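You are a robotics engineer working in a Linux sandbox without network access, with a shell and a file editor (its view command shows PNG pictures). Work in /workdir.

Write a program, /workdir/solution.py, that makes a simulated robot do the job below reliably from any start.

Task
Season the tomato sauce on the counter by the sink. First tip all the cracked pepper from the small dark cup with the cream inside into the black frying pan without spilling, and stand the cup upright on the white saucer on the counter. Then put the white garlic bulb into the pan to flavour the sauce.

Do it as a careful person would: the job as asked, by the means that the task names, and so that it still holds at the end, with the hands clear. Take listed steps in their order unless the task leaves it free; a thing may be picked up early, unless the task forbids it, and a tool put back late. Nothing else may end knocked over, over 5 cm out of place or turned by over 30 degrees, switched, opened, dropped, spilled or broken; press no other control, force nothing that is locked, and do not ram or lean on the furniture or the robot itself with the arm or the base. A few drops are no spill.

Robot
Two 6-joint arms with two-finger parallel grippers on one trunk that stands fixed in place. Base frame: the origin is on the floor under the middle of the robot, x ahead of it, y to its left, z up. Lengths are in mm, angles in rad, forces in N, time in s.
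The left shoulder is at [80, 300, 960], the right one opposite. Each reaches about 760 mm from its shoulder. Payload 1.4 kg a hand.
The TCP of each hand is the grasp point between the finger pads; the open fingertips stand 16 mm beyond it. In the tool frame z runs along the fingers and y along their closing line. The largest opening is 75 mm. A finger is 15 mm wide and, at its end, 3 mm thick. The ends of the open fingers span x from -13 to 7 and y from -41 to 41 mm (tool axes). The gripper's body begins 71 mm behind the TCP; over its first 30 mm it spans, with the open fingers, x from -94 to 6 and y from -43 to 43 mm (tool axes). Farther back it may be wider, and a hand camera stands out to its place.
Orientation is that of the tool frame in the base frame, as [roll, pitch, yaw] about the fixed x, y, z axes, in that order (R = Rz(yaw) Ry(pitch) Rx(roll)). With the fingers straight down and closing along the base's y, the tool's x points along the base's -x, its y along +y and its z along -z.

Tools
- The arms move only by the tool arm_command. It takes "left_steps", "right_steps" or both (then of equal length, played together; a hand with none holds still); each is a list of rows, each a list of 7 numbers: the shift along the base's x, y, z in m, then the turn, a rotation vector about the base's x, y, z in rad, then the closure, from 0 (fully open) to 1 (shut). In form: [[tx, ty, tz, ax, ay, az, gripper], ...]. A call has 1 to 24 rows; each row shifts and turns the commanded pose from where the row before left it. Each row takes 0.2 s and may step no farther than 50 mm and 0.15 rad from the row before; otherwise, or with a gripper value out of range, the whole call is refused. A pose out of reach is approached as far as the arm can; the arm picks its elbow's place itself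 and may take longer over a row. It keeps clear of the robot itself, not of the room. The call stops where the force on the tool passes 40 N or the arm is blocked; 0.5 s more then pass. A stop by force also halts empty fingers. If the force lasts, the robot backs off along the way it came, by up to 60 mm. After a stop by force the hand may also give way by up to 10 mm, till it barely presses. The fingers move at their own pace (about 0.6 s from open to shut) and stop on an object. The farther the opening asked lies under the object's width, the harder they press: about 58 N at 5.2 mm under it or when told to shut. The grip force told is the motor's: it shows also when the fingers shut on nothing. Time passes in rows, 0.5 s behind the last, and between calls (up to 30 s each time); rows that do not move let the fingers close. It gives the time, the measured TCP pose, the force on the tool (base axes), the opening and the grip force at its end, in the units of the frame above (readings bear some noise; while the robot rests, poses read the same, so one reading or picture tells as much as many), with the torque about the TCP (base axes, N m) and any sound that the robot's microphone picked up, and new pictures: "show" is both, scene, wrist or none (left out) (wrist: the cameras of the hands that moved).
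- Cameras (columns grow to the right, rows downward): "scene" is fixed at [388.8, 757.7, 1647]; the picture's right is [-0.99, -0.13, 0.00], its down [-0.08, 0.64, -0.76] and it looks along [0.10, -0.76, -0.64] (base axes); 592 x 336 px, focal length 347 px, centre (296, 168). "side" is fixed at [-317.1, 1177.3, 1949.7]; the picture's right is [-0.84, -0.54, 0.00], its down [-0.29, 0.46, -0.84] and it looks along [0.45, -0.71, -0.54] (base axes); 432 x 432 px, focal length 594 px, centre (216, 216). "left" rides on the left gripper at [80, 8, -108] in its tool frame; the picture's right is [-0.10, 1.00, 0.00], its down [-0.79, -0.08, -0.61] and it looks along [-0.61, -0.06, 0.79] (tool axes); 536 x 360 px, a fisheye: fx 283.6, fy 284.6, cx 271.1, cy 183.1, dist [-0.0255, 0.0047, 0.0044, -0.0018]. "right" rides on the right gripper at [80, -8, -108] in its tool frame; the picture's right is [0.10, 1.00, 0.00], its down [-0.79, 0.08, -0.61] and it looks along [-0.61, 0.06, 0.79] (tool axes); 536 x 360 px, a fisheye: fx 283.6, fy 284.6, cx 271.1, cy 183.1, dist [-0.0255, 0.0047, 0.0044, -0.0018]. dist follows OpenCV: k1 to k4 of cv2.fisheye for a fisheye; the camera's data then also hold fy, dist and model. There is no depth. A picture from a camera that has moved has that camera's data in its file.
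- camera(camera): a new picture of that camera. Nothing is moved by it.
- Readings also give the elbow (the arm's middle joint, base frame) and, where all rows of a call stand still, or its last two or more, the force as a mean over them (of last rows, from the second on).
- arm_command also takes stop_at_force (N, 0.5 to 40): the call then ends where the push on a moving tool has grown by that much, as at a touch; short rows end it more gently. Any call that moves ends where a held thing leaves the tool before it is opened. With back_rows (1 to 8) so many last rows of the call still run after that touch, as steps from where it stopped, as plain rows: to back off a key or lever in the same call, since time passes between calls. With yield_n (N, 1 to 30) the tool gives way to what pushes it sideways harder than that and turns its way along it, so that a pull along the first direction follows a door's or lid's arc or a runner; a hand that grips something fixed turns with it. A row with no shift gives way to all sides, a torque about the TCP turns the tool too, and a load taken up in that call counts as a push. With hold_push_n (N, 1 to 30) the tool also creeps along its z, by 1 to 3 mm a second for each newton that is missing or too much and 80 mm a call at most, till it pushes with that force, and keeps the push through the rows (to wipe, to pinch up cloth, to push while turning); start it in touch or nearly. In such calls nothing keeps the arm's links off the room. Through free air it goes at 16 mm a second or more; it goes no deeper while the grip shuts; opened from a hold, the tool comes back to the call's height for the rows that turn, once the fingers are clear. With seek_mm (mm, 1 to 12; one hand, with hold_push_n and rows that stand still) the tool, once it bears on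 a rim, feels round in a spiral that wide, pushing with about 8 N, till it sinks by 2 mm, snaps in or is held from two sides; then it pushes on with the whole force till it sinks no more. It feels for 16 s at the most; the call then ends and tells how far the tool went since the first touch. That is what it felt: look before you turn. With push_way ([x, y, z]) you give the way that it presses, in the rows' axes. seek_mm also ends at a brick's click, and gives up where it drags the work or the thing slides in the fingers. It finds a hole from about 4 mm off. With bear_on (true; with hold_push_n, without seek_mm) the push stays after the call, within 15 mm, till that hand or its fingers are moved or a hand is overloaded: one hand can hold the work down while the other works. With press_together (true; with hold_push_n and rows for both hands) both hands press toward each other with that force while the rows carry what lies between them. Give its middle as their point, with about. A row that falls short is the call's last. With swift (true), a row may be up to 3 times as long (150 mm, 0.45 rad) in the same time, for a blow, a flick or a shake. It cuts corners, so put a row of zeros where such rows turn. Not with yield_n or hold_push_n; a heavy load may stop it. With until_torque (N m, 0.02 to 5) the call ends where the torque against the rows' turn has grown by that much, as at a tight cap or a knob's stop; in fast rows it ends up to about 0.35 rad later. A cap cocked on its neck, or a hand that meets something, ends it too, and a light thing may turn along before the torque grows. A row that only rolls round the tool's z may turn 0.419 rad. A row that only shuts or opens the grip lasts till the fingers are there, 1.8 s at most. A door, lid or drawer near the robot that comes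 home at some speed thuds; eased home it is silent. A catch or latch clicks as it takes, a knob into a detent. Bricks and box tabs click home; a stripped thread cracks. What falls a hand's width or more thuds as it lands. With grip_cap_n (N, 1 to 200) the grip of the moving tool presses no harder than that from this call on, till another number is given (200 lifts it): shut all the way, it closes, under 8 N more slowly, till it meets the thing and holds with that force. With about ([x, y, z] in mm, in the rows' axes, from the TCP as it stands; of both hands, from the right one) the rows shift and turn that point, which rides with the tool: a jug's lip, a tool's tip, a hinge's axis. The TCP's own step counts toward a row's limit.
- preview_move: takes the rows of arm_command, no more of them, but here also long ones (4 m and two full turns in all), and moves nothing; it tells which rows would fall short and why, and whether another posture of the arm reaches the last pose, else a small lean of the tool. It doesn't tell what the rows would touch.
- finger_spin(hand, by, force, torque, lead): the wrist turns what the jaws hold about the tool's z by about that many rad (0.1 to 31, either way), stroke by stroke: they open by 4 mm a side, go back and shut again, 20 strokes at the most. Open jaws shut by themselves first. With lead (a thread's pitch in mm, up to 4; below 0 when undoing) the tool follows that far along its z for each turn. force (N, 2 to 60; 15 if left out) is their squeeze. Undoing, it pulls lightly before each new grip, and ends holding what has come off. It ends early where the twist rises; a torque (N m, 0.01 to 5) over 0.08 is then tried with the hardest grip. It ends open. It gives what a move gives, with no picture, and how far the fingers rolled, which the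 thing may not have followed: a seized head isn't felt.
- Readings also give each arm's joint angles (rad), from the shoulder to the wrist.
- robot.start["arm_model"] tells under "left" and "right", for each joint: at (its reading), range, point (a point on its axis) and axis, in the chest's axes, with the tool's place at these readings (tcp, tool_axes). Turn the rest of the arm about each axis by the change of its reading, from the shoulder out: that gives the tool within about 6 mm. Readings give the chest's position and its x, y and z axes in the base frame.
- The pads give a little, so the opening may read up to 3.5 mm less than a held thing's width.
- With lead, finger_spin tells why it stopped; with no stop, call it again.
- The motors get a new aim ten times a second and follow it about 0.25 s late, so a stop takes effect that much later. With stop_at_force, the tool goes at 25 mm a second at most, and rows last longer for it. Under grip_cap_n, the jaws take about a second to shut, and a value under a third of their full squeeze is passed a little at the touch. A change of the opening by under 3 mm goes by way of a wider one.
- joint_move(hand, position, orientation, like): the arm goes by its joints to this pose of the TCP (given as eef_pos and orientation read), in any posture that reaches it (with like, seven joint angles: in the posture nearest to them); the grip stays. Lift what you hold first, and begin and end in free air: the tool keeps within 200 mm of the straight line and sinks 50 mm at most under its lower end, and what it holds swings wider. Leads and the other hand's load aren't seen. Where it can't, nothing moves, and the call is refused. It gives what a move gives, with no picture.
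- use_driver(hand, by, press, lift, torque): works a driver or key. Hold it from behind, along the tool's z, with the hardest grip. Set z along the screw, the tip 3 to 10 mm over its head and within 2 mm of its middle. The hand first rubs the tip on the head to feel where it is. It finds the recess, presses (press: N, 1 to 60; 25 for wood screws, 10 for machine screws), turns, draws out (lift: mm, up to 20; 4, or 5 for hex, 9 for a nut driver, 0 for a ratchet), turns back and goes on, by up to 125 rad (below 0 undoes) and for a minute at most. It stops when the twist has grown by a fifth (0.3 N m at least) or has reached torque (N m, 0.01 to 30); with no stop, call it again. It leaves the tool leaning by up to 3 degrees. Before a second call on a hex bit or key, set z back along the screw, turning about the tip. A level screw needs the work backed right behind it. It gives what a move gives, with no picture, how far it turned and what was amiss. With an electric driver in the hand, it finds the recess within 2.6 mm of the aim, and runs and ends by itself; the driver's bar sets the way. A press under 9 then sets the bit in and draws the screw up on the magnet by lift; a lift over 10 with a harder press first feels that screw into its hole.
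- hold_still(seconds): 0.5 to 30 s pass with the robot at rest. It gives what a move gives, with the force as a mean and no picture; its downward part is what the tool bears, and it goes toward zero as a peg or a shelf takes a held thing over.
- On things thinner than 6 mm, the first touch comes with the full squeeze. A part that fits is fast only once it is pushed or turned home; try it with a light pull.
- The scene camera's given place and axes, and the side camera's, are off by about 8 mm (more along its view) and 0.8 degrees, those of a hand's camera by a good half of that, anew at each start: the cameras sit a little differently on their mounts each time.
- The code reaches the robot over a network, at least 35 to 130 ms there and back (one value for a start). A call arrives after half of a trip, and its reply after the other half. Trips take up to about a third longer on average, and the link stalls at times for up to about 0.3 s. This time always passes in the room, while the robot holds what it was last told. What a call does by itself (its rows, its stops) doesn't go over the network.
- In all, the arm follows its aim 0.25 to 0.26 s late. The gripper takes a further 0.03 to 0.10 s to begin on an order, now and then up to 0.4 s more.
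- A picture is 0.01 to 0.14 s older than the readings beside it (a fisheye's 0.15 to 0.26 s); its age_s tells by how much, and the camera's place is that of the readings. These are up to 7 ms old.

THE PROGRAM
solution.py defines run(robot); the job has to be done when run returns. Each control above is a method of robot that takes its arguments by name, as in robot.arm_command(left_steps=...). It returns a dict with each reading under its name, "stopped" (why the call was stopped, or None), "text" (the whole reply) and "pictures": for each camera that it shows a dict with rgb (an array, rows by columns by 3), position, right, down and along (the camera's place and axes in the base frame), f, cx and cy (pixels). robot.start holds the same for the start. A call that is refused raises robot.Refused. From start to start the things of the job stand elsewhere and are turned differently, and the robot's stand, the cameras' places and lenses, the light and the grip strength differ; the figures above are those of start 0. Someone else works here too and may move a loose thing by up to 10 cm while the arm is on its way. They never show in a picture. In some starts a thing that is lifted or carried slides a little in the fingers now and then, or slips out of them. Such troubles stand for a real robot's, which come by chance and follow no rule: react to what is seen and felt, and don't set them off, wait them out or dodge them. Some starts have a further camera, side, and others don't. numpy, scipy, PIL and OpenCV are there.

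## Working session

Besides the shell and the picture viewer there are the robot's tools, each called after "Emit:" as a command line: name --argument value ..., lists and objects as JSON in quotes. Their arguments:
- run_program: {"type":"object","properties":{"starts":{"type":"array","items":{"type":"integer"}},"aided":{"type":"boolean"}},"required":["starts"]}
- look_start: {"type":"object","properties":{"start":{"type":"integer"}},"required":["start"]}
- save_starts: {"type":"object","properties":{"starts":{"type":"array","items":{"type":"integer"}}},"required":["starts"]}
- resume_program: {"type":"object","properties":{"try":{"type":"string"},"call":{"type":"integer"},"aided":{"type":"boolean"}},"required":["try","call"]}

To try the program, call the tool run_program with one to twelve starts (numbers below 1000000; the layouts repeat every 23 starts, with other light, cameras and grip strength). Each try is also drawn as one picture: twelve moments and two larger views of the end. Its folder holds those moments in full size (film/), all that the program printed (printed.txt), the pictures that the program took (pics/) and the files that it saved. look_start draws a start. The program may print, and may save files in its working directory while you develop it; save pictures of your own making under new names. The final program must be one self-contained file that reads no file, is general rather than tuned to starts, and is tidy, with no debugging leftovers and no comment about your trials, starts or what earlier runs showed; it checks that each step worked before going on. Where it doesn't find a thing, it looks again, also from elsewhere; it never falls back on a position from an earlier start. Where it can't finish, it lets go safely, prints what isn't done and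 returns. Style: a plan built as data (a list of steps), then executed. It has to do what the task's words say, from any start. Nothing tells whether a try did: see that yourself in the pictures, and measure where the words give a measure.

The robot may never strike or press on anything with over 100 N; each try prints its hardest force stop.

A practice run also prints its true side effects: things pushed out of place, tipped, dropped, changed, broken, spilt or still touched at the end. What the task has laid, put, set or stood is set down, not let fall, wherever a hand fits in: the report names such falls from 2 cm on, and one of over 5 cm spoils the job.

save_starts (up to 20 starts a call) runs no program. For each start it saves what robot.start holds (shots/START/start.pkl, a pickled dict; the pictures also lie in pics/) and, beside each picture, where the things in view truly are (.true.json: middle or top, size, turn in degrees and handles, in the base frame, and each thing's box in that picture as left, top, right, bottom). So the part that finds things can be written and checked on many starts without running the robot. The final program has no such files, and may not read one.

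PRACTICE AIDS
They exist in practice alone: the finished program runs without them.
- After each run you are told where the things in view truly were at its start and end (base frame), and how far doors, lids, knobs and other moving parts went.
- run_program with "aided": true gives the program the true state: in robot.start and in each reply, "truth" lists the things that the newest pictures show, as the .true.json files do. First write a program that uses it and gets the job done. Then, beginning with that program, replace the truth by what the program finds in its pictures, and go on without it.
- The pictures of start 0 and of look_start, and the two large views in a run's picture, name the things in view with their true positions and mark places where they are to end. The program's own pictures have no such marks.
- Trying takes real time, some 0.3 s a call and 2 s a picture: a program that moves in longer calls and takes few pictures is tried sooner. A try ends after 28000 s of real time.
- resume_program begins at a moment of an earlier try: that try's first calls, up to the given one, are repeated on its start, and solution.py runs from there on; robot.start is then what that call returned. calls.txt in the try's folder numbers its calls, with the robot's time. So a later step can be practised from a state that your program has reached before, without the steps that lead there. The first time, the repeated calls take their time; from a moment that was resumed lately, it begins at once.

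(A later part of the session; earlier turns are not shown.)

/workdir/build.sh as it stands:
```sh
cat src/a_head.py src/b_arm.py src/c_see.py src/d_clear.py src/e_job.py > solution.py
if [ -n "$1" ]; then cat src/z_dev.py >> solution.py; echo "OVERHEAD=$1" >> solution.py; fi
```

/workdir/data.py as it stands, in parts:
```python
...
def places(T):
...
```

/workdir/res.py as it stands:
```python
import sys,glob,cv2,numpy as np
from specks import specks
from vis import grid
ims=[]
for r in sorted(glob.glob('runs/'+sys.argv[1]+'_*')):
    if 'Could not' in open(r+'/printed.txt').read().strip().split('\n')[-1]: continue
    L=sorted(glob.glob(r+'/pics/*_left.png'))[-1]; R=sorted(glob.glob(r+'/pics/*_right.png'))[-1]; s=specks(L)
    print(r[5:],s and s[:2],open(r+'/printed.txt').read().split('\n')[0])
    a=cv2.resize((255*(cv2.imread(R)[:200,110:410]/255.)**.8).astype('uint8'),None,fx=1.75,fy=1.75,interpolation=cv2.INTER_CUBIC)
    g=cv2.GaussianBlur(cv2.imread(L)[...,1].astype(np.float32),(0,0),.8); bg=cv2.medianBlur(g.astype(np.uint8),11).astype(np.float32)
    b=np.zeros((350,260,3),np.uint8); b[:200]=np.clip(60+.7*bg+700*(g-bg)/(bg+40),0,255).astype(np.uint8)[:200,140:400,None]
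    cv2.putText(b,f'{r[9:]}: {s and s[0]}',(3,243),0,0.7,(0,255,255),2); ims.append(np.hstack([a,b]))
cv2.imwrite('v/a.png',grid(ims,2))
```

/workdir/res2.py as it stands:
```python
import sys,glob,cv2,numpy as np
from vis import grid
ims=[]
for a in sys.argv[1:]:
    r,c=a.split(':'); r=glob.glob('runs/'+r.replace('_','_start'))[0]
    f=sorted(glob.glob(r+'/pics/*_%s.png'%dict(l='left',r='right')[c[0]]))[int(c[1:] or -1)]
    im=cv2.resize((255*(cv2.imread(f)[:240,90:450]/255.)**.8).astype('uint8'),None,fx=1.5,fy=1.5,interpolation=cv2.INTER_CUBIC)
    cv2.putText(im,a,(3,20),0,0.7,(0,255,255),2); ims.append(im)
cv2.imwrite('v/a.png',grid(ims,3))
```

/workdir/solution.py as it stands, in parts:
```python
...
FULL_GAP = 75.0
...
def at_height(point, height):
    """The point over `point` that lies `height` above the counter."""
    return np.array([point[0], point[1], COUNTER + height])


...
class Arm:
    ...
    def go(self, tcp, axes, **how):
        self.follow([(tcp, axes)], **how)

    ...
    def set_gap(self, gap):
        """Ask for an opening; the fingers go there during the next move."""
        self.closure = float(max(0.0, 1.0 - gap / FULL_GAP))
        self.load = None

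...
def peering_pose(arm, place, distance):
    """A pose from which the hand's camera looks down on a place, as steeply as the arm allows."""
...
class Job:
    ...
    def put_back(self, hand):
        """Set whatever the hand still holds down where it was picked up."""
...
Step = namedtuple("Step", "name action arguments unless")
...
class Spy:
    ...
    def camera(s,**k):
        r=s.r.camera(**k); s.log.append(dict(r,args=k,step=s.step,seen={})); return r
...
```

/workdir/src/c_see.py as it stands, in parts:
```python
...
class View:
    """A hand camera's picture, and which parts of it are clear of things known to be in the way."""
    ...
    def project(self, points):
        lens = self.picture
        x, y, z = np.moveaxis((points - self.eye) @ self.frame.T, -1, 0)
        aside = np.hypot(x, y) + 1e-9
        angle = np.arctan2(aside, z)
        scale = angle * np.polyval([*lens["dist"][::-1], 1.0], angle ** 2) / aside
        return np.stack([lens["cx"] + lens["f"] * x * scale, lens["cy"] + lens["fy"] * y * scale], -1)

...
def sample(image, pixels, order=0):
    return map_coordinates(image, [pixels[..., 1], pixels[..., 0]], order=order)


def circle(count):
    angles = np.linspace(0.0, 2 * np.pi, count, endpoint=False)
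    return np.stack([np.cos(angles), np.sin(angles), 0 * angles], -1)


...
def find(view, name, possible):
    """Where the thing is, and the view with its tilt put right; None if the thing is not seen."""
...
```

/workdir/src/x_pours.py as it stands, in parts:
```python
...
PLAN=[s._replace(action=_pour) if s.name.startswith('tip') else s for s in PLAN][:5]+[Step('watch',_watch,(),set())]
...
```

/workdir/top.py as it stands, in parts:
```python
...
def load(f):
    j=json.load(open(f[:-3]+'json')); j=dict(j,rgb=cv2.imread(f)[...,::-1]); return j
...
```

View /workdir/v/a.png

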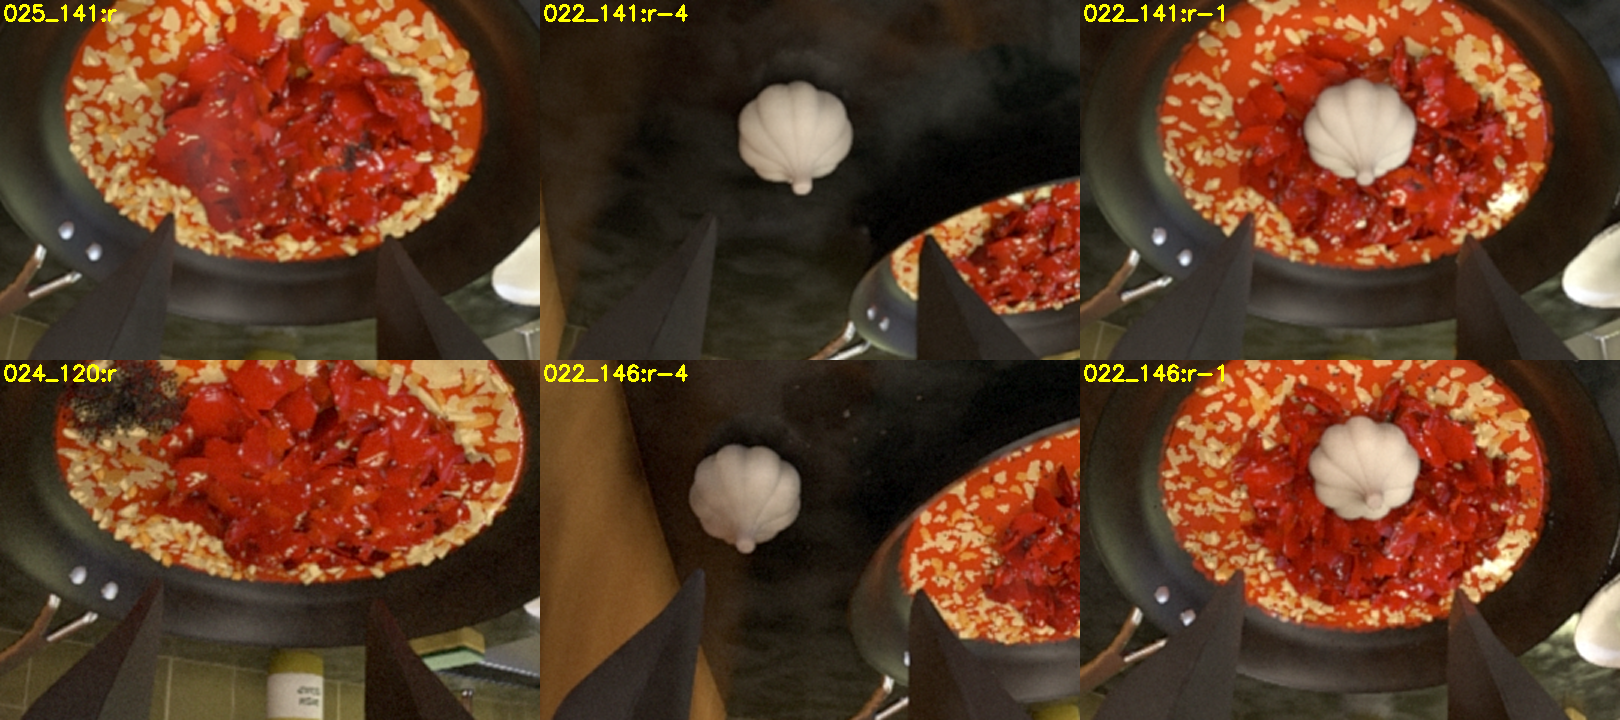

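```bash
cd /workdir && sh build.sh 0; cat src/x_pours.py >> solution.py; echo '_VAR={8:dict(off=(0,-30,35)),10:dict(off=(0,-30,35)),19:dict(off=(0,-30,80)),2:dict(off=(0,-30,80)),3:dict(off=(0,-30,-25))}' >> solution.py
```

```text
(no output)
```

Emit:
run_program --starts '[146,125,134,140,141]' --aided true

```text
start 146: the program ran to its end; ended at 49 s after 27 calls; force stops 0; side effects: pepper cup is still touched; picture: runs/028_start146/film.png
truly, at the start (base frame, mm): pepper cup middle [594.0, 190.0, 895.0], turned 127.0 degrees; frying pan middle [590.0, -162.0, 928.0], turned -35.0 degrees; saucer middle [410.0, 178.0, 882.0], turned -90.0 degrees; garlic bulb middle [470.0, -302.0, 896.0], turned -90.0 degrees; dishwasher start button middle [312.0, -280.0, 751.0], slid to -0.0 (shut 0.0, open 2.0)
truly, at the end (base frame, mm): pepper cup middle [399.0, 145.0, 1013.0], turned 127.0 degrees; frying pan middle [590.0, -162.0, 928.0], turned -35.0 degrees; saucer middle [410.0, 178.0, 882.0], turned -90.0 degrees; garlic bulb middle [470.0, -302.0, 896.0], turned -90.0 degrees; sponge middle [650.0, 330.0, 886.0]; dish soap pump middle [840.0, 138.0, 1045.0], slid to -0.0 (shut 0.0, open 13.0)
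truly, parts that move: dishwasher start button slides from 0 (shut) to 2 (open) mm: -0 at the start, -0 to -0 on the way, -0 at the end; dishwasher power button slides from 0 (shut) to 2 (open) mm: -0 at the start, -0 to -0 on the way, -0 at the end; dishwasher program dial turns from 0 (shut) to 240 (open) degrees: 0 at the start, 0 to 0 on the way, 0 at the end; dish soap pump slides from 0 (shut) to 13 (open) mm: -0 at the start, -0 to -0 on the way, -0 at the end
{'off': (0, -30, 35)}

start 125: the program ran to its end; ended at 50 s after 26 calls; force stops 0; side effects: pepper cup is still touched; picture: runs/028_start125/film.png
truly, at the start (base frame, mm): pepper cup middle [538.0, 214.0, 895.0], turned -87.0 degrees; frying pan middle [554.0, -170.0, 928.0], turned -35.0 degrees; saucer middle [374.0, 170.0, 882.0], turned -90.0 degrees; garlic bulb middle [434.0, -310.0, 896.0], turned -90.0 degrees; sponge middle [650.0, 280.0, 886.0]; dishwasher program dial middle [303.0, -50.0, 757.0], turned to 0.0 degrees (shut 0.0, open 240.0)
truly, at the end (base frame, mm): pepper cup middle [365.0, 138.0, 1013.0], turned -103.0 degrees; frying pan middle [554.0, -170.0, 928.0], turned -35.0 degrees; saucer middle [374.0, 170.0, 882.0], turned -90.0 degrees; garlic bulb middle [434.0, -310.0, 896.0], turned -90.0 degrees; sponge middle [650.0, 280.0, 886.0]; dish soap pump middle [804.0, 130.0, 1045.0], slid to -0.0 (shut 0.0, open 13.0); dish soap bottle middle [814.0, 130.0, 941.0], turned -90.0 degrees
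truly, parts that move: dishwasher program dial turns from 0 (shut) to 240 (open) degrees: 0 at the start, 0 to 0 on the way, 0 at the end; dish soap pump slides from 0 (shut) to 13 (open) mm: -0 at the start, -0 to -0 on the way, -0 at the end; dishwasher start button slides from 0 (shut) to 2 (open) mm: -0 at the start, -0 to -0 on the way, -0 at the end; dishwasher power button slides from 0 (shut) to 2 (open) mm: -0 at the start, -0 to -0 on the way, -0 at the end
{'off': (0, -30, 35)}

start 134: the program ran to its end; ended at 53 s after 29 calls; force stops 0; side effects: pepper cup is still touched; picture: runs/028_start134/film.png
truly, at the start (base frame, mm): pepper cup middle [634.0, 178.0, 895.0], turned 165.0 degrees; frying pan middle [630.0, -170.0, 928.0], turned -35.0 degrees; saucer middle [450.0, 170.0, 882.0], turned -90.0 degrees; garlic bulb middle [510.0, -310.0, 896.0], turned -90.0 degrees; dishwasher start button middle [412.0, -330.0, 751.0], slid to -0.0 (shut 0.0, open 2.0); dishwasher program dial middle [403.0, -50.0, 757.0], turned to 0.0 degrees (shut 0.0, open 240.0); dishwasher power button middle [412.0, 10.0, 751.0], slid to -0.0 (shut 0.0, open 2.0); sponge middle [750.0, 280.0, 886.0]
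truly, at the end (base frame, mm): pepper cup middle [429.0, 155.0, 1011.0], turned 159.0 degrees; frying pan middle [630.0, -170.0, 928.0], turned -35.0 degrees; saucer middle [450.0, 170.0, 882.0], turned -90.0 degrees; garlic bulb middle [510.0, -310.0, 896.0], turned -90.0 degrees; dishwasher program dial middle [403.0, -50.0, 757.0], turned to 0.0 degrees (shut 0.0, open 240.0); sponge middle [750.0, 280.0, 886.0]; dish soap pump middle [880.0, 130.0, 1045.0], slid to -0.0 (shut 0.0, open 13.0)
truly, parts that move: dishwasher start button slides from 0 (shut) to 2 (open) mm: -0 at the start, -0 to -0 on the way, -0 at the end; dishwasher program dial turns from 0 (shut) to 240 (open) degrees: 0 at the start, 0 to 0 on the way, 0 at the end; dishwasher power button slides from 0 (shut) to 2 (open) mm: -0 at the start, -0 to -0 on the way, -0 at the end; dish soap pump slides from 0 (shut) to 13 (open) mm: -0 at the start, -0 to -0 on the way, -0 at the end
{'off': (0, -30, 80)}

start 140: the program ran to its end; ended at 52 s after 29 calls; force stops 0; side effects: pepper cup is still touched; picture: runs/028_start140/film.png
truly, at the start (base frame, mm): pepper cup middle [597.0, 177.0, 895.0], turned 101.0 degrees; frying pan middle [627.0, -170.0, 928.0], turned -35.0 degrees; saucer middle [447.0, 170.0, 882.0], turned -90.0 degrees; garlic bulb middle [507.0, -310.0, 896.0], turned -90.0 degrees; dishwasher start button middle [412.0, -330.0, 751.0], slid to -0.0 (shut 0.0, open 2.0); dishwasher program dial middle [403.0, -50.0, 757.0], turned to 0.0 degrees (shut 0.0, open 240.0); dishwasher power button middle [412.0, 10.0, 751.0], slid to -0.0 (shut 0.0, open 2.0); lower oven mode dial middle [384.0, -629.0, 989.0], turned to 0.0 degrees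 (shut 0.0, open 270.0); sponge middle [750.0, 280.0, 886.0]
truly, at the end (base frame, mm): pepper cup middle [430.0, 131.0, 1014.0], turned 104.0 degrees; frying pan middle [627.0, -170.0, 928.0], turned -35.0 degrees; saucer middle [447.0, 170.0, 882.0], turned -90.0 degrees; garlic bulb middle [507.0, -310.0, 896.0], turned -90.0 degrees; dishwasher program dial middle [403.0, -50.0, 757.0], turned to 0.0 degrees (shut 0.0, open 240.0); sponge middle [750.0, 280.0, 886.0]; dish soap pump middle [877.0, 130.0, 1045.0], slid to -0.0 (shut 0.0, open 13.0)
truly, parts that move: dishwasher start button slides from 0 (shut) to 2 (open) mm: -0 at the start, -0 to -0 on the way, -0 at the end; dishwasher program dial turns from 0 (shut) to 240 (open) degrees: 0 at the start, 0 to 0 on the way, 0 at the end; dishwasher power button slides from 0 (shut) to 2 (open) mm: -0 at the start, -0 to -0 on the way, -0 at the end; lower oven mode dial turns from 0 (shut) to 270 (open) degrees: 0 at the start, 0 to 0 on the way, 0 at the end; dish soap pump slides from 0 (shut) to 13 (open) mm: -0 at the start, -0 to -0 on the way, -0 at the end
{'off': (0, -30, 80)}

start 141: the program ran to its end; ended at 53 s after 29 calls; force stops 0; side effects: pepper cup is still touched; picture: runs/028_start141/film.png
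truly, at the start (base frame, mm): pepper cup middle [610.0, 175.0, 895.0], turned -90.0 degrees; frying pan middle [640.0, -115.0, 928.0], turned -35.0 degrees; saucer middle [460.0, 225.0, 882.0], turned -90.0 degrees; garlic bulb middle [525.0, -264.0, 896.0], turned -90.0 degrees; dishwasher start button middle [362.0, -330.0, 751.0], slid to -0.0 (shut 0.0, open 2.0); dishwasher program dial middle [353.0, -50.0, 757.0], turned to 0.0 degrees (shut 0.0, open 240.0); dishwasher power button middle [362.0, 10.0, 751.0], slid to -0.0 (shut 0.0, open 2.0); sponge middle [700.0, 280.0, 886.0]
truly, at the end (base frame, mm): pepper cup middle [454.0, 189.0, 1000.0], turned -89.0 degrees; frying pan middle [640.0, -115.0, 928.0], turned -35.0 degrees; saucer middle [460.0, 225.0, 882.0], turned -90.0 degrees; garlic bulb middle [525.0, -264.0, 896.0], turned -90.0 degrees; dishwasher program dial middle [353.0, -50.0, 757.0], turned to 0.0 degrees (shut 0.0, open 240.0); sponge middle [700.0, 280.0, 886.0]; dish soap pump middle [890.0, 185.0, 1045.0], slid to -0.0 (shut 0.0, open 13.0)
truly, parts that move: dishwasher start button slides from 0 (shut) to 2 (open) mm: -0 at the start, -0 to -0 on the way, -0 at the end; dishwasher program dial turns from 0 (shut) to 240 (open) degrees: 0 at the start, 0 to 0 on the way, 0 at the end; dishwasher power button slides from 0 (shut) to 2 (open) mm: -0 at the start, -0 to -0 on the way, -0 at the end; dish soap pump slides from 0 (shut) to 13 (open) mm: -0 at the start, -0 to -0 on the way, -0 at the end
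{'off': (0, -30, -25)}
```

```bash
cd /workdir && python res.py 028
```

```text
028_start125 (1, 17141) {'off': (0, -30, 35)}
028_start134 (1, 15750) {'off': (0, -30, 80)}
028_start140 (2, 19842) {'off': (0, -30, 80)}
028_start141 (0, 17916) {'off': (0, -30, -25)}
028_start146 (2, 18738) {'off': (0, -30, 35)}
```

View /workdir/v/a.png

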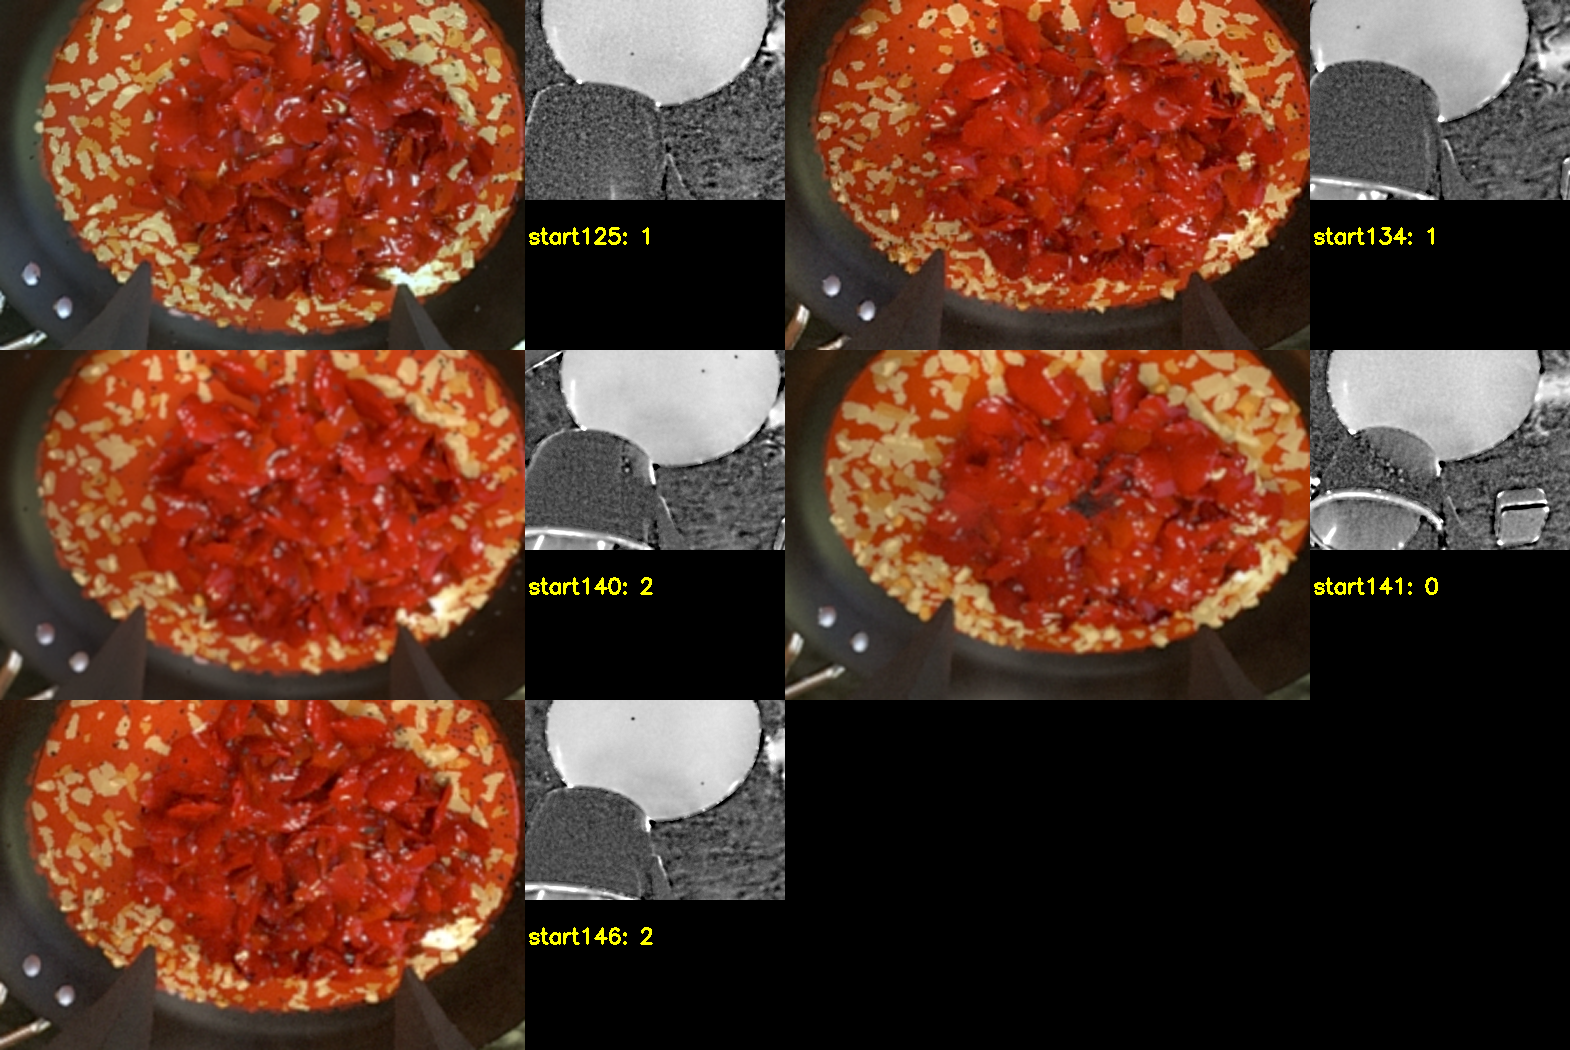

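```bash
cd /workdir && python res2.py 027_146:r 027_125:r 027_129:r 028_146:r1 028_146:r2 028_146:r3 028_141:r1 028_141:r2 028_141:r3; ls runs/028_start146/pics/*.png runs/028_start141/pics/*.png | xargs -n1 basename | tr '\n' ' '; cat runs/028_start146/calls.txt | cut -c1-150 | head -40
```

```text
000_left.png 000_right.png 000_scene.png 000_side.png 003_left.png 007_right.png 010_left.png 015_left.png 018_left.png 026_right.png 033_right.png 035_right.png 036_left.png 000_left.png 000_right.png 000_scene.png 000_side.png 002_left.png 005_right.png 007_left.png 012_left.png 016_left.png 024_right.png 031_right.png 033_right.png 034_left.png 1 2.6 s arm_command
2 2.6 s camera
3 6.5 s arm_command
4 6.6 s camera
5 9.5 s arm_command
6 9.6 s camera
7 13.7 s arm_command
8 14.5 s arm_command
9 16.2 s arm_command
10 16.3 s camera
11 18.7 s arm_command
12 19.5 s arm_command
13 19.5 s camera
14 20.6 s arm_command
15 23.7 s arm_command
16 27.3 s arm_command
17 32.6 s arm_command
18 36.2 s arm_command
19 36.3 s camera
20 41.6 s arm_command
21 42.6 s arm_command
22 44.5 s arm_command
23 47.0 s arm_command
24 47.1 s camera
25 48.7 s arm_command
26 48.7 s camera
27 48.8 s camera
```

View /workdir/v/a.png

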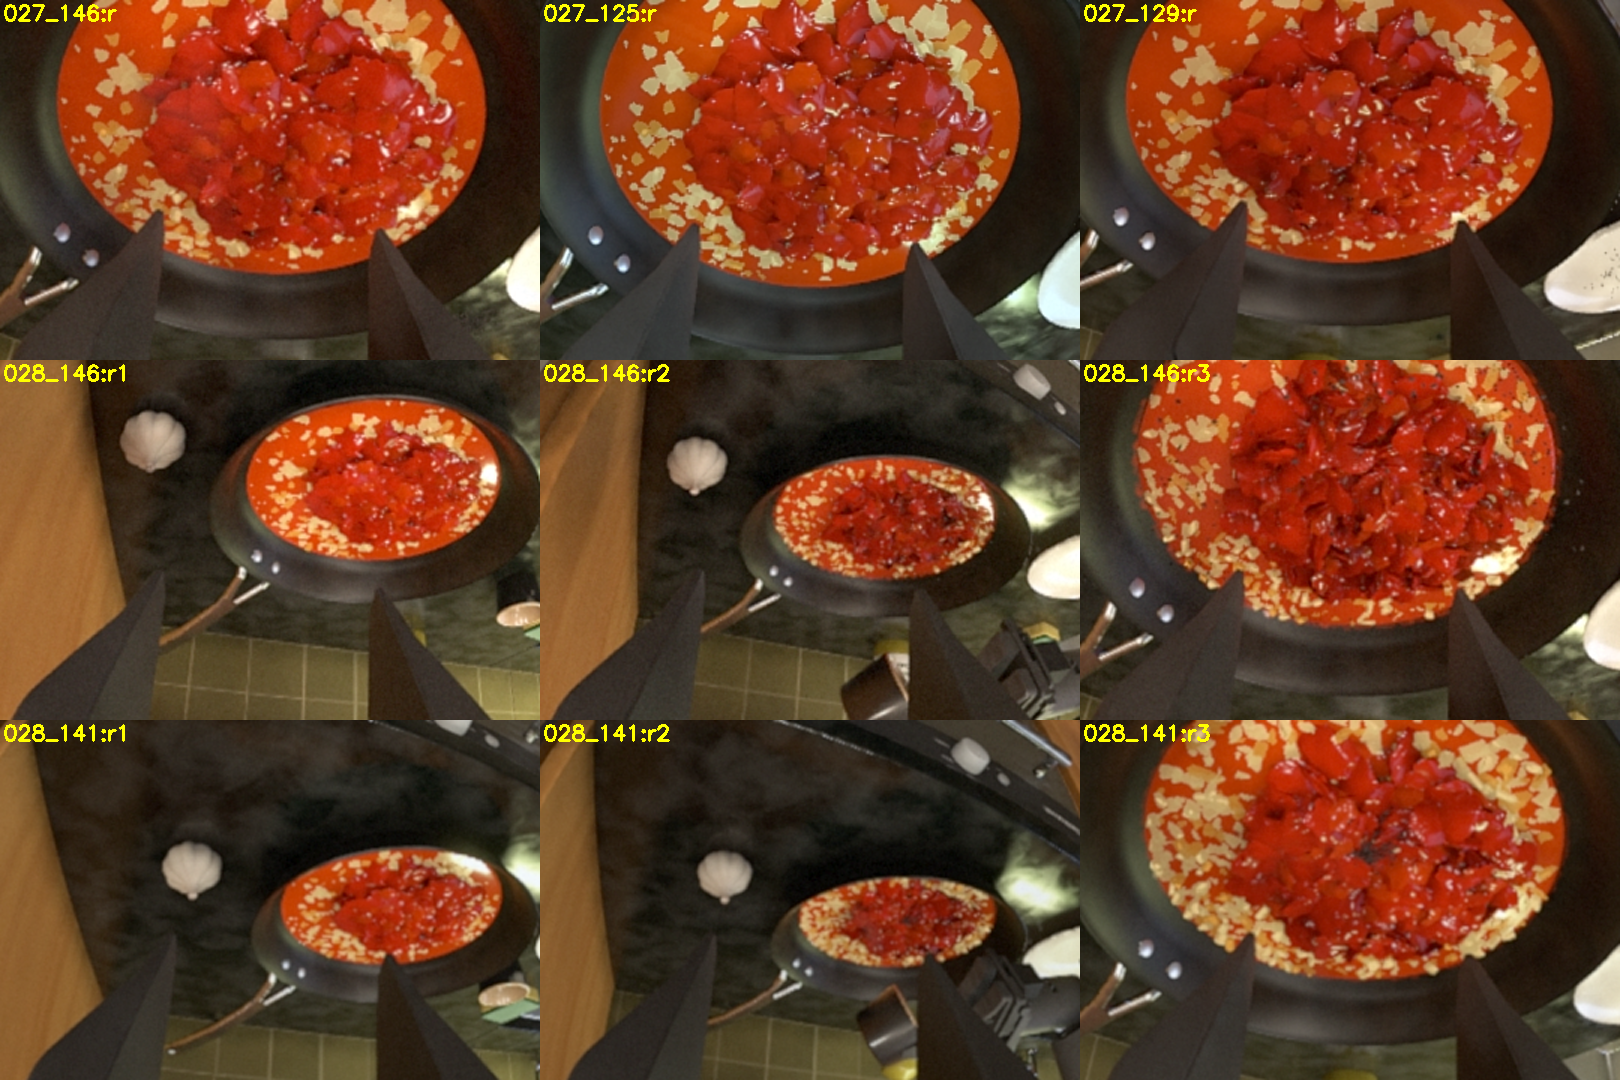

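```bash
cd /workdir && cat top.py alltop.py specks.py; cat src/c_see.py
```

```text
import sys,glob,json,numpy as np,cv2
exec(open('src/a_head.py').read()+open('src/c_see.py').read())
from vis import grid
def load(f):
    j=json.load(open(f[:-3]+'json')); j=dict(j,rgb=cv2.imread(f)[...,::-1]); return j
def top(f,s=1.25,R=160):
    p=load(f); v=View(p,np.array(p['position'])+110*np.array(p['along'])); r=find(v,'pan',lambda c:True)
    if r is None: return np.zeros((int(2*R*s),)*2+(3,),np.uint8)
    c,v=r; u=(np.arange(int(2*R*s))-R*s)/s; Y,X=np.meshgrid(-u,-u)
    px=v.project(c+np.stack([X,Y,0*X],-1)).astype(np.float32)
    im=cv2.remap(cv2.imread(f),px[...,0],px[...,1],cv2.INTER_CUBIC); im=(255*(im/255.)**0.75).astype('uint8')
    cv2.putText(im,f[5:].replace('/pics/',' ')[:-4],(5,15),0,0.5,(0,255,255),1); return im
if __name__=='__main__':
    ims=[]
    for a in sys.argv[2:]:
        r,ix=a.split(':'); F=sorted(glob.glob(f'runs/{r}/pics/*_right.png'))
        ims+=[top(F[int(i)]) for i in ix.split(',')]
    cv2.imwrite('v/a.png',grid(ims,int(sys.argv[1])))
from top import *
import pickle,os,re
from multiprocessing import Pool
def one(r):
    F=sorted(glob.glob(r+'/pics/*.png')); k=int(r[5:8])
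    Ls=[f for f in F if f.endswith('left.png')]; Rs=[f for f in F if f.endswith('right.png')]
    from specks import specks
    hov=[f for f in Ls[4:] if specks(f)]
    after=[f for f in Rs if hov and f>hov[0]]
    if not after: return None
    im=top(after[0],s=0.8,R=125).copy(); im[:18]=0; cv2.putText(im,r[6:].replace('_start','/'),(3,14),0,0.55,(0,255,255),1); return im
if __name__=='__main__':
    cv2.setNumThreads(1)
    R=[r for r in sorted(glob.glob('runs/*')) if int(r[5:8]) in (5,6,8,9,10,14,22)]
    ims=[i for i in Pool().map(one,R) if i is not None]; print(len(ims))
    cv2.imwrite('v/a.png',grid(ims,9))
import sys,glob,cv2,numpy as np,re,os
from vis import grid
def specks(f):
    im=cv2.imread(f).astype(np.float32); g=cv2.GaussianBlur(im[...,1],(0,0),0.7); s=cv2.blur(im,(5,5))
    bg=cv2.medianBlur(g.astype(np.uint8),9).astype(np.float32)
    m=((bg>110)&(s[...,0]>0.6*s[...,2])&(s[...,0]<0.99*s[...,2])&(s[...,1]>0.82*s[...,2])).astype(np.uint8)
    m=cv2.morphologyEx(cv2.morphologyEx(m,cv2.MORPH_CLOSE,np.ones((3,3),np.uint8)),cv2.MORPH_OPEN,np.ones((21,21),np.uint8)); m=cv2.erode(m,np.ones((7,7),np.uint8))
    n,lab,st,_=cv2.connectedComponentsWithStats(m)
    if n<2 or st[1:,4].max()<7000: return None
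    k=1+st[1:,4].argmax(); m=lab==k
    ring=np.zeros((9,9),np.uint8); cv2.circle(ring,(4,4),3,1,1)
    d=(cv2.erode(g,ring)-g)/bg.clip(1)
    pk=(d>0.045)&(d>=cv2.dilate(d,np.ones((5,5),np.uint8)))&m
    return int(pk.sum()),int(st[k,4]),st[k,:4],f
def best(r):
    c=[x for x in (specks(f) for f in sorted(glob.glob(r+'/pics/*_left.png'))[4:]) if x]
    return max(c,key=lambda x:(x[0],x[1])) if c else None
if __name__=='__main__':
    R={}
    for r in sorted(glob.glob('runs/*')):
        k=int(r[5:8]); s=int(re.search(r'start(\d+)',r)[1])
        if 'def _nopour' in open(r+'/solution.py').read() or k<int(sys.argv[1]): continue
        b=best(r)
        if b: R.setdefault(s%23,[]).append((k,s,b))
    ims=[]
    for l in sorted(R):
        print(l,*[f'{k}/{s}:{b[0]}' for k,s,b in R[l]])
        for k,s,b in R[l]:
            x,y,w,h=b[2]; x0=int(np.clip(x+w/2-125,0,536-250)); y0=int(np.clip(y+h/2-60,0,240))
            im=cv2.imread(b[3])[y0:y0+120,x0:x0+250].copy(); cv2.putText(im,f'L{l} {k}/{s}:{b[0]}',(2,115),0,0.5,(0,0,255),2); ims.append(im)
    cv2.imwrite('v/a.png',grid(ims,7))
# ---------------------------------------------------------------- seeing

# A tint is the least red value and the ranges of green and blue as shares of red.
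WHITE = (95, (0.85, 1.25), (0.6, 1.3))
CREAM = (48, (0.63, 0.9), (0.33, 0.72))
IVORY = (55, (0.66, 1.015), (0.42, 1.0))
TOMATO = (55, (0.0, 0.85), (0.0, 0.55))
GREEN = (35, (1.14, 3.0), (0.6, 1.15))
WOOD = (65, (0.48, 0.7), (0.1, 0.37))

# Green and blue as shares of red on a grey surface in the kitchen's warm light.
GREY = (0.97, 0.8)

WORK_AREA = (240.0, 900.0), (-520.0, 520.0)


def balanced(rgb):
    """The picture without the camera's colour cast; its least warm parts are taken to be grey."""
    patches = cv2.resize(rgb, None, fx=0.125, fy=0.125, interpolation=cv2.INTER_AREA).reshape(-1, 3) + 1.0
    lit = patches[(patches[:, 1] >= min(25.0, np.median(patches[:, 1]))) & (patches.max(1) < 240.0)]
    gains = np.r_[1.0, GREY / np.percentile(lit[:, 1:] / lit[:, :1], 90, axis=0)]
    unclipped = 1.0 - (rgb / 255.0) ** 10
    return np.minimum(rgb * np.clip(gains / gains[1], 0.75, 1.35) ** unclipped, 255.0).astype(np.float32)


class View:
    """A hand camera's picture, and which parts of it are clear of things known to be in the way."""

    def __init__(self, picture, tcp):
        self.picture, self.tcp = picture, tcp
        self.eye = np.array(picture["position"], float)
        self.frame = np.array([picture["right"], picture["down"], picture["along"]], float)
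        self.rgb = cv2.GaussianBlur(balanced(np.asarray(picture["rgb"], np.float32)), (0, 0), 0.8)
        self.clear = np.ones(self.rgb.shape[:2], np.uint8)

    def tilted(self, tilt):
        """The same picture, had the hand leant by these angles about x and y beyond its reading."""
        other, lean = copy(self), turn([*tilt, 0.0]).T
        other.eye, other.frame = self.tcp + (self.eye - self.tcp) @ lean, self.frame @ lean
        return other

    def hide(self, solid):
        hull = cv2.convexHull(self.project(solid).astype(np.int32))
        cv2.fillConvexPoly(self.clear, hull, 0)
        cv2.polylines(self.clear, [hull], True, 0, 20)

    def project(self, points):
        lens = self.picture
        x, y, z = np.moveaxis((points - self.eye) @ self.frame.T, -1, 0)
        aside = np.hypot(x, y) + 1e-9
        angle = np.arctan2(aside, z)
        scale = angle * np.polyval([*lens["dist"][::-1], 1.0], angle ** 2) / aside
        return np.stack([lens["cx"] + lens["f"] * x * scale, lens["cy"] + lens["fy"] * y * scale], -1)

    def shaded(self, mixes):
        return [self.rgb @ np.array(mix, np.float32) for mix in mixes]

    def tinted(self, tint):
        least, greens, blues = tint
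        red, green, blue = np.moveaxis(self.rgb, -1, 0)
        return ((red > least) & (green >= greens[0] * red) & (green <= greens[1] * red)
                & (blue >= blues[0] * red) & (blue <= blues[1] * red)).astype(np.uint8)


def sample(image, pixels, order=0):
    return map_coordinates(image, [pixels[..., 1], pixels[..., 0]], order=order)


def circle(count):
    angles = np.linspace(0.0, 2 * np.pi, count, endpoint=False)
    return np.stack([np.cos(angles), np.sin(angles), 0 * angles], -1)


def cup_outline(centre, eye, ring):
    """The rounded lip: its lower edge on the near side, its top on the far side."""
    return centre + CUP_RADIUS * ring + 1.3 * (ring * unit(centre - eye)).sum(-1, keepdims=True) * UP


def saucer_outline(centre, eye, ring):
    return centre + SAUCER_RADIUS * ring


def sauce_outline(centre, eye, ring):
    """The edge of the sauce, and the pan's rim where that hides it."""
    rim = centre + (PAN_HEIGHT - SAUCE_LEVEL) * UP
    sight = centre + SAUCE_RADIUS * ring - eye
    spoke = eye + sight * (rim - eye)[..., 2:] / sight[..., 2:] - rim
    return rim + spoke * np.minimum(1.0, (PAN_RADIUS - 3.0) / np.linalg.norm(spoke, axis=-1, keepdims=True))


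def garlic_outline(centre, eye, ring):
    """The silhouette of a flattened ball."""
    sight = unit(centre - eye)
    across = unit(np.cross(sight, UP) + 1e-9)
    tall = np.sqrt(GARLIC_WAIST ** 2 + (GARLIC_RADIUS ** 2 - GARLIC_WAIST ** 2) * sight[..., 2:] ** 2)
    return centre + GARLIC_RADIUS * ring[:, :1] * across + tall * ring[:, 1:2] * np.cross(across, sight)


# Going outward across at least `share` of the outline, one of the `shades` (mixes of red, green and blue) drops by 1,
# and the `tint` shows at these `depths` inside it (shares of the way to the middle).
Looks = namedtuple("Looks", "outline radius height farthest tint shades share depths", defaults=[(0.25,)])
LOOKS = {
    "cup": Looks(cup_outline, CUP_RADIUS, CUP_HEIGHT, 700.0, CREAM, [(0.033, 0, 0), (0.12, -0.13, 0)], 0.55),
    "saucer": Looks(saucer_outline, SAUCER_RADIUS, SAUCER_HEIGHT, 580.0, WHITE, [(0.017, 0, 0.017)], 0.45),
    "pan": Looks(sauce_outline, SAUCE_RADIUS, SAUCE_LEVEL, 680.0, TOMATO, [(0.033, 0, 0)], 0.45),
    "garlic": Looks(garlic_outline, GARLIC_RADIUS, GARLIC_WAIST, 620.0, IVORY, [(0, 0, 0.06)], 0.5,
                    depths=(0.25, 0.45, 0.65, 0.85)),
}
HEIGHT_DOUBT, TILT_DOUBT = 10.0, 0.04


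def candidates(view, looks, count=6):
    """Guesses (centre and tilt) at which the outline has the right tint inside it and a drop in shade across it."""
    tinted, shades = view.tinted(looks.tint), view.shaded(looks.shades)
    xs, ys = np.meshgrid(*(np.arange(*span, looks.radius / 9.0) for span in WORK_AREA))
    grid = np.stack([xs, ys, np.full_like(xs, COUNTER + looks.height)], -1).reshape(-1, 1, 3)
    grid = grid[np.linalg.norm(grid - view.eye, axis=-1)[:, 0] < looks.farthest]
    guesses, scores, middles = [], [], []
    for nod, rise in product(np.linspace(-0.12, 0.12, 5), np.linspace(-28.0, 28.0, 5)):
        tilt = nod * unit(view.frame[0, :2])
        leant, centres = view.tilted(tilt), grid + rise * UP
        centres = centres[sample(tinted, leant.project(centres + 0.6 * looks.radius * circle(3))).any(1)]
        edge = leant.project(looks.outline(centres, leant.eye, circle(20)))
        inner, outer = (edge + share * (edge - edge.mean(1, keepdims=True)) for share in (-0.14, 0.16))
        shown = sample(view.clear, inner) & sample(view.clear, outer)
        fitting = shown & sample(tinted, inner) & (drop(shades, inner, outer) > 1.3)
        guesses.append(np.c_[centres[:, 0], np.tile(tilt, (len(centres), 1))])
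        scores.append(fitting.sum(1) / (shown.sum(1) + 4.0))
        middles.append(np.c_[edge.mean(1), np.ptp(edge, axis=1).max(1) / 2])
    guesses, scores, middles = map(np.concatenate, (guesses, scores, middles))
    for _ in range(count):
        if not (scores > 0.4).any():
            return
        middle = middles[scores.argmax()]
        near = np.linalg.norm(middles - middle, axis=1) < 0.7 * middle[2]
        yield guesses[near & (scores > scores.max() - 0.03)].mean(0)
        scores[near] = 0.0


def drop(shades, inner, outer):
    return np.max([sample(shade, inner, 1) - sample(shade, outer, 1) for shade in shades], axis=0)


def find_edges(view, shades, pixels, span):
    """Along each normal of a closed curve: the normal, where the shade drops most, by how much, and if that shows."""
    along = unit(np.roll(pixels, -1, 0) - np.roll(pixels, 1, 0))
    normals = along[:, ::-1] * [1.0, -1.0]
    normals *= np.sign((normals * (pixels - pixels.mean(0))).sum())
    outward = normals[:, None]
    line = pixels[:, None] + np.arange(-span, span + 0.1, 0.25)[:, None] * outward
    drops = drop(shades, line - 1.5 * outward, line + 1.5 * outward) * sample(view.clear, line + 2.5 * outward)
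    shown = (sample(view.clear, pixels + 3.0 * normals) & sample(view.clear, pixels - 3.0 * normals)) > 0
    return normals, line[np.arange(len(line)), drops.argmax(1)], drops.max(1), shown


def fit_outline(view, looks, guess):
    """Change centre and tilt until the outline lies on edges; also gives the share of the outline that does."""
    def drawn(at):
        leant = view.tilted(at[3:])
        return leant.project(looks.outline(at[:3], leant.eye, ring))

    def misses(at):
        return ((drawn(at) - edges) * normals).sum(1) / slack

    def doubts(at):
        return np.r_[(at[2] - COUNTER - looks.height) / HEIGHT_DOUBT, at[3:] / TILT_DOUBT]

    def misfit(at):
        return np.r_[sharp * np.arctan(misses(at)), doubts(at)]

    ring, shades = circle(60), view.shaded(looks.shades)
    size = np.ptp(drawn(guess), axis=0).min() / 2
    slack = 0.8 + 0.015 * size
    for span in (2.0 + 0.22 * size, 2.0 + 0.1 * size, 2.0 + 0.05 * size):
        normals, edges, drops, shown = find_edges(view, shades, drawn(guess), span)
        sharp = shown & (drops > 1.0)
        guess = least_squares(misfit, guess, x_scale=[1, 1, 1, 0.01, 0.01], max_nfev=20).x
    pixels = drawn(guess)
    inside = sample(view.tinted(looks.tint), pixels + np.multiply.outer(looks.depths, pixels.mean(0) - pixels)).all(0)
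    share = (sharp & inside & (np.abs(misses(guess)) < 1.5)).sum() / (shown.sum() + 8.0)
    credible = np.abs(doubts(guess)).max() < 5.0 and np.linalg.norm(guess[:3] - view.eye) < looks.farthest
    return guess, share if credible else 0.0


def find(view, name, possible):
    """Where the thing is, and the view with its tilt put right; None if the thing is not seen."""
    looks = LOOKS[name]
    best, best_share = None, looks.share
    for start in candidates(view, looks):
        guess, share = fit_outline(view, looks, start)
        if share > best_share and possible(guess[:3]):
            best, best_share = (guess[:3], view.tilted(guess[3:])), share
    return best


def find_sponge(view, rim):
    """The middle of the sponge's green top; None if it does not lie near the cup."""
    xs, ys = np.meshgrid(*2 * [np.arange(-260.0, 260.0, 4.0)])
    cells = rim + np.stack([xs, ys, np.full_like(xs, SPONGE_HEIGHT - CUP_HEIGHT)], -1)
    green = cv2.erode(sample(view.tinted(GREEN), view.project(cells)), np.ones((3, 3), np.uint8))
    patch = cells[green > 0]
    if len(patch) < 25 or np.ptp(patch, axis=0).max() > 3.0 * SPONGE_RADIUS:
        return None
    return (patch.min(0) + patch.max(0)) / 2


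def find_wall(view, bulb):
    """The foot of the wooden wall to the right of the garlic; None if there is none near."""
    line = bulb + np.arange(0.0, 260.0, 4.0)[:, None] * [0.0, -1.0, 0.0] - GARLIC_WAIST * UP
    wooden = np.convolve(sample(view.tinted(WOOD), view.project(line)), np.ones(10), "valid") >= 9
    return line[wooden.argmax()] if wooden.any() else None


NEIGHBOURS = {"cup": ("sponge", find_sponge), "garlic": ("wall", find_wall)}


def pepper_share(view, rim):
    """How much of the cup's floor, as far as it shows, is covered with dark grains."""
    floor = rim - CUP_DEPTH * UP + (np.arange(3.0, 22.0, 1.5)[:, None, None] * circle(90)).reshape(-1, 3)
    through = view.eye + (floor - view.eye) * (rim[2] - view.eye[2]) / (floor[0, 2] - view.eye[2])
    pixels = view.project(floor[np.linalg.norm(through - rim, axis=1) < CUP_WALL_RADIUS - 3.0])
    red = view.rgb[..., 0]
    lining = np.median(sample(red, view.project(rim + (CUP_WALL_RADIUS - 3.0) * circle(60))))
    grains = (red < 0.42 * lining) & (red < 0.94 * cv2.morphologyEx(red, cv2.MORPH_CLOSE, np.ones((7, 7), np.uint8)))
    return sample(grains.astype(np.uint8), pixels).sum() / (len(pixels) + 50.0)


# The middle of the cup's rim and the direction of its axis, in the frame of the tool that pinches it.
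Hold = namedtuple("Hold", "rim axis")


def find_hold(view, tcp, axes, guess):
    """How the cup sits in the fingers, from the line between its dark wall and cream lip; None if it is not there."""
    def changed(by):
        return Hold(guess.rim + by[..., :3], turn(by[..., 3:]) @ guess.axis)

    def merit(changes):
        hold = changed(changes)
        rim, axis = (tcp + hold.rim @ axes.T)[:, None], (hold.axis @ axes.T)[:, None]
        aside = unit(np.cross(axis, view.eye - rim))
        ring = np.cos(angles) * np.cross(aside, axis) + np.sin(angles) * aside
        lip, wall = (view.project(rim + CUP_RADIUS * ring - depth * axis) for depth in (1.7, 3.3))
        beside = view.project(rim + (CUP_RADIUS + 3.0) * ring[:, -1:] + np.linspace(-4, 2, 4)[:, None] * axis)
        step = np.clip(sample(shade, lip, 1) - sample(shade, wall, 1), 0.0, 1.5)
        return (step * (0.5 + 0.5 * sample(cream, lip, 1))).mean(1) - 0.3 * sample(cream, beside, 1).max(1)

    shade = np.log(view.rgb[..., 0] + 10.0)
    cream = cv2.GaussianBlur(view.tinted(CREAM).astype(np.float32), (0, 0), 1.0)
    angles = np.linspace(-0.7, 1.35, 24)[:, None]
    spread = np.array([10.0, 3.0, 10.0, 0.1, 0.2, 0.1])
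    noise = np.random.default_rng(0).normal(size=(6000, 6))
    changes = noise * spread
    for _ in range(6):
        best = changes[np.argsort(0.01 * ((changes / spread) ** 2).sum(1) - merit(changes))[:40]]
        changes = best.mean(0) + 1.3 * noise[:1000] @ np.linalg.cholesky(np.cov(best.T) + 1e-9 * np.eye(6)).T
    return changed(best[0]) if merit(best[:1])[0] > 0.45 else None


def cup_solid(hold):
    """Points on the pinched cup in the tool frame."""
    ring = circle(16) @ turn_onto(UP, hold.axis).T
    return np.r_[hold.rim + CUP_RADIUS * ring, hold.rim - CUP_HEIGHT * hold.axis + CUP_FOOT_RADIUS * ring]


# Edges of one open finger that the hand's camera sees against the room, in the tool frame.
FINGER_EDGES = np.array([[(-10.6, 37.5, 10.0), (-37.6, 37.5, -30.0)], [(7.0, 43.9, -10.0), (7.0, 57.5, -44.0)],
                         [(7.0, 60.2, -50.0), (7.0, 61.3, -62.0)]])


def find_camera_offset(view, axes):
    """How far the camera sits off its given place (tool frame), from where it sees the open fingers; None if unclear."""
    ends = view.tcp + np.r_[FINGER_EDGES, FINGER_EDGES * [1, -1, 1]] @ axes.T
    points = np.linspace(ends[:, 0], ends[:, 1], 8, axis=1)
    shades = np.log(np.moveaxis(view.rgb[..., :2], -1, 0) + 10.0)
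    box = np.array(list(product(np.linspace(-1.0, 1.0, 17), repeat=3))) * [1.0, 1.0, 1.7] @ view.frame
    offset = np.zeros(3)
    for span in (14.0, 2.0):
        offsets = offset + span * box
        pixels = view.project(points - offsets[:, None, None])
        across = 1.5 * unit(np.gradient(pixels, axis=-2))[..., ::-1] * [1.0, -1.0]
        steps = [sample(shade, pixels + across, 1) - sample(shade, pixels - across, 1) for shade in shades]
        merits = np.sqrt(np.minimum(np.abs(steps).max(0), 0.6)).mean((1, 2))
        offset = offsets[merits.argmax()]
    return offset @ axes if merits.max() > 0.52 else None


def finger_solids(gap):
    """Corners of the two fingers in the tool frame."""
    corners = np.array([(x, gap / 2 + y, z) for z, xs, thick in ((16, (-13, 7), 3), (-28, (-32, 7), 14), (-71, (-94, 7), 23))
                        for x in xs for y in (0, thick)], float)
    return [corners, corners * [1, -1, 1]]
```

```bash
cd /workdir && cat > level.py <<'EOF'
from top import *
import re
from multiprocessing import Pool
S=[1,4,10,18,20,23,116,117,118,119,120,122,124,125,129,134,135,138,139,140,143,146,147]
C=[0,13,16,17,21,22,46,115,121,123,126,127,128,130,131,132,133,136,137,141,142,144,145,148]
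def pale(f):
    p=load(f); v=View(p,np.array(p['position'])+110*np.array(p['along'])); r=find(v,'pan',lambda c:True)
    if r is None: return None
    c,v=r; ring=circle(360); ring=ring[ring[:,0]>0.0]
    pts=c+(np.arange(95,116,1.)[:,None,None]*ring).reshape(-1,3); px=v.project(pts)
    g=sample(v.rgb[...,1],px,1); rr=sample(v.rgb[...,0],px,1); q=g/rr
    lo,hi=np.percentile(q,[3,97]); return float(((q-lo)/(hi-lo)).clip(0,1).mean()),float(q.mean())
def one(s):
    for r in sorted(glob.glob(f'runs/*_start{s}'))[::-1]:
        F=sorted(glob.glob(r+'/pics/*_right.png'))
        if len(F)>1:
            x=pale(F[1])
            if x: return x
if __name__=='__main__':
    cv2.setNumThreads(1)
    R=Pool().map(one,S+C)
    for x,s in sorted((x,s) for x,s in zip(R,S+C) if x): print('%.2f/%.2f %s%d'%(*x,'S' if s in S else 'c',s),end='; ')
EOF
python level.py
```

```text
0.34/0.43 S125; 0.34/0.42 S10; 0.35/0.41 S135; 0.36/0.44 c13; 0.36/0.42 S129; 0.36/0.41 S146; 0.37/0.41 c0; 0.37/0.42 c148; 0.37/0.40 c46; 0.37/0.41 S134; 0.37/0.42 c131; 0.38/0.42 c22; 0.38/0.42 c130; 0.38/0.42 c123; 0.38/0.44 S18; 0.38/0.41 c132; 0.38/0.41 S138; 0.38/0.48 S1; 0.38/0.41 c115; 0.38/0.41 c127; 0.38/0.42 c133; 0.39/0.43 S117; 0.39/0.44 S140; 0.39/0.48 c121; 0.39/0.47 S139; 0.40/0.50 S4; 0.40/0.42 c16; 0.40/0.44 c136; 0.40/0.43 S20; 0.40/0.43 S143; 0.40/0.44 c128; 0.40/0.50 S119; 0.41/0.44 S118; 0.41/0.51 c142; 0.41/0.45 S124; 0.41/0.44 S120; 0.41/0.44 S23; 0.41/0.44 c141; 0.42/0.47 c144; 0.42/0.44 c137; 0.42/0.47 S116; 0.42/0.42 c21; 0.42/0.45 S147; 0.43/0.47 S122; 0.43/0.47 c126; 0.43/0.43 c17; 0.44/0.46 c145; 
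```

```bash
cd /workdir && cat > src/x_survey.py <<'EOF'

def _watch(self):
    s=self.places["saucer"]; pan=self.places["pan"]
    self.put_back('left'); self.left.set_gap(FULL_GAP)
    self.left.go(*peering_pose(self.left, at_height(pan+[-130,200,0],0), 130.0))
    self.right.go(*peering_pose(self.right, at_height(pan+[-150,-60,0],0), 130.0), rest=2)
    for t in (0,10,30):
        if t: self.robot.r.hold_still(seconds=t)
        self.robot.camera(camera='right'); self.robot.camera(camera='left')
PLAN[-1]=Step('watch',_watch,(),set())
EOF
sh build.sh 0; cat src/x_pours.py src/x_survey.py >> solution.py; echo '_VAR={8:dict(off=(25,-35,0)),10:dict(off=(25,-35,0))}' >> solution.py
```

```text
(no output)
```

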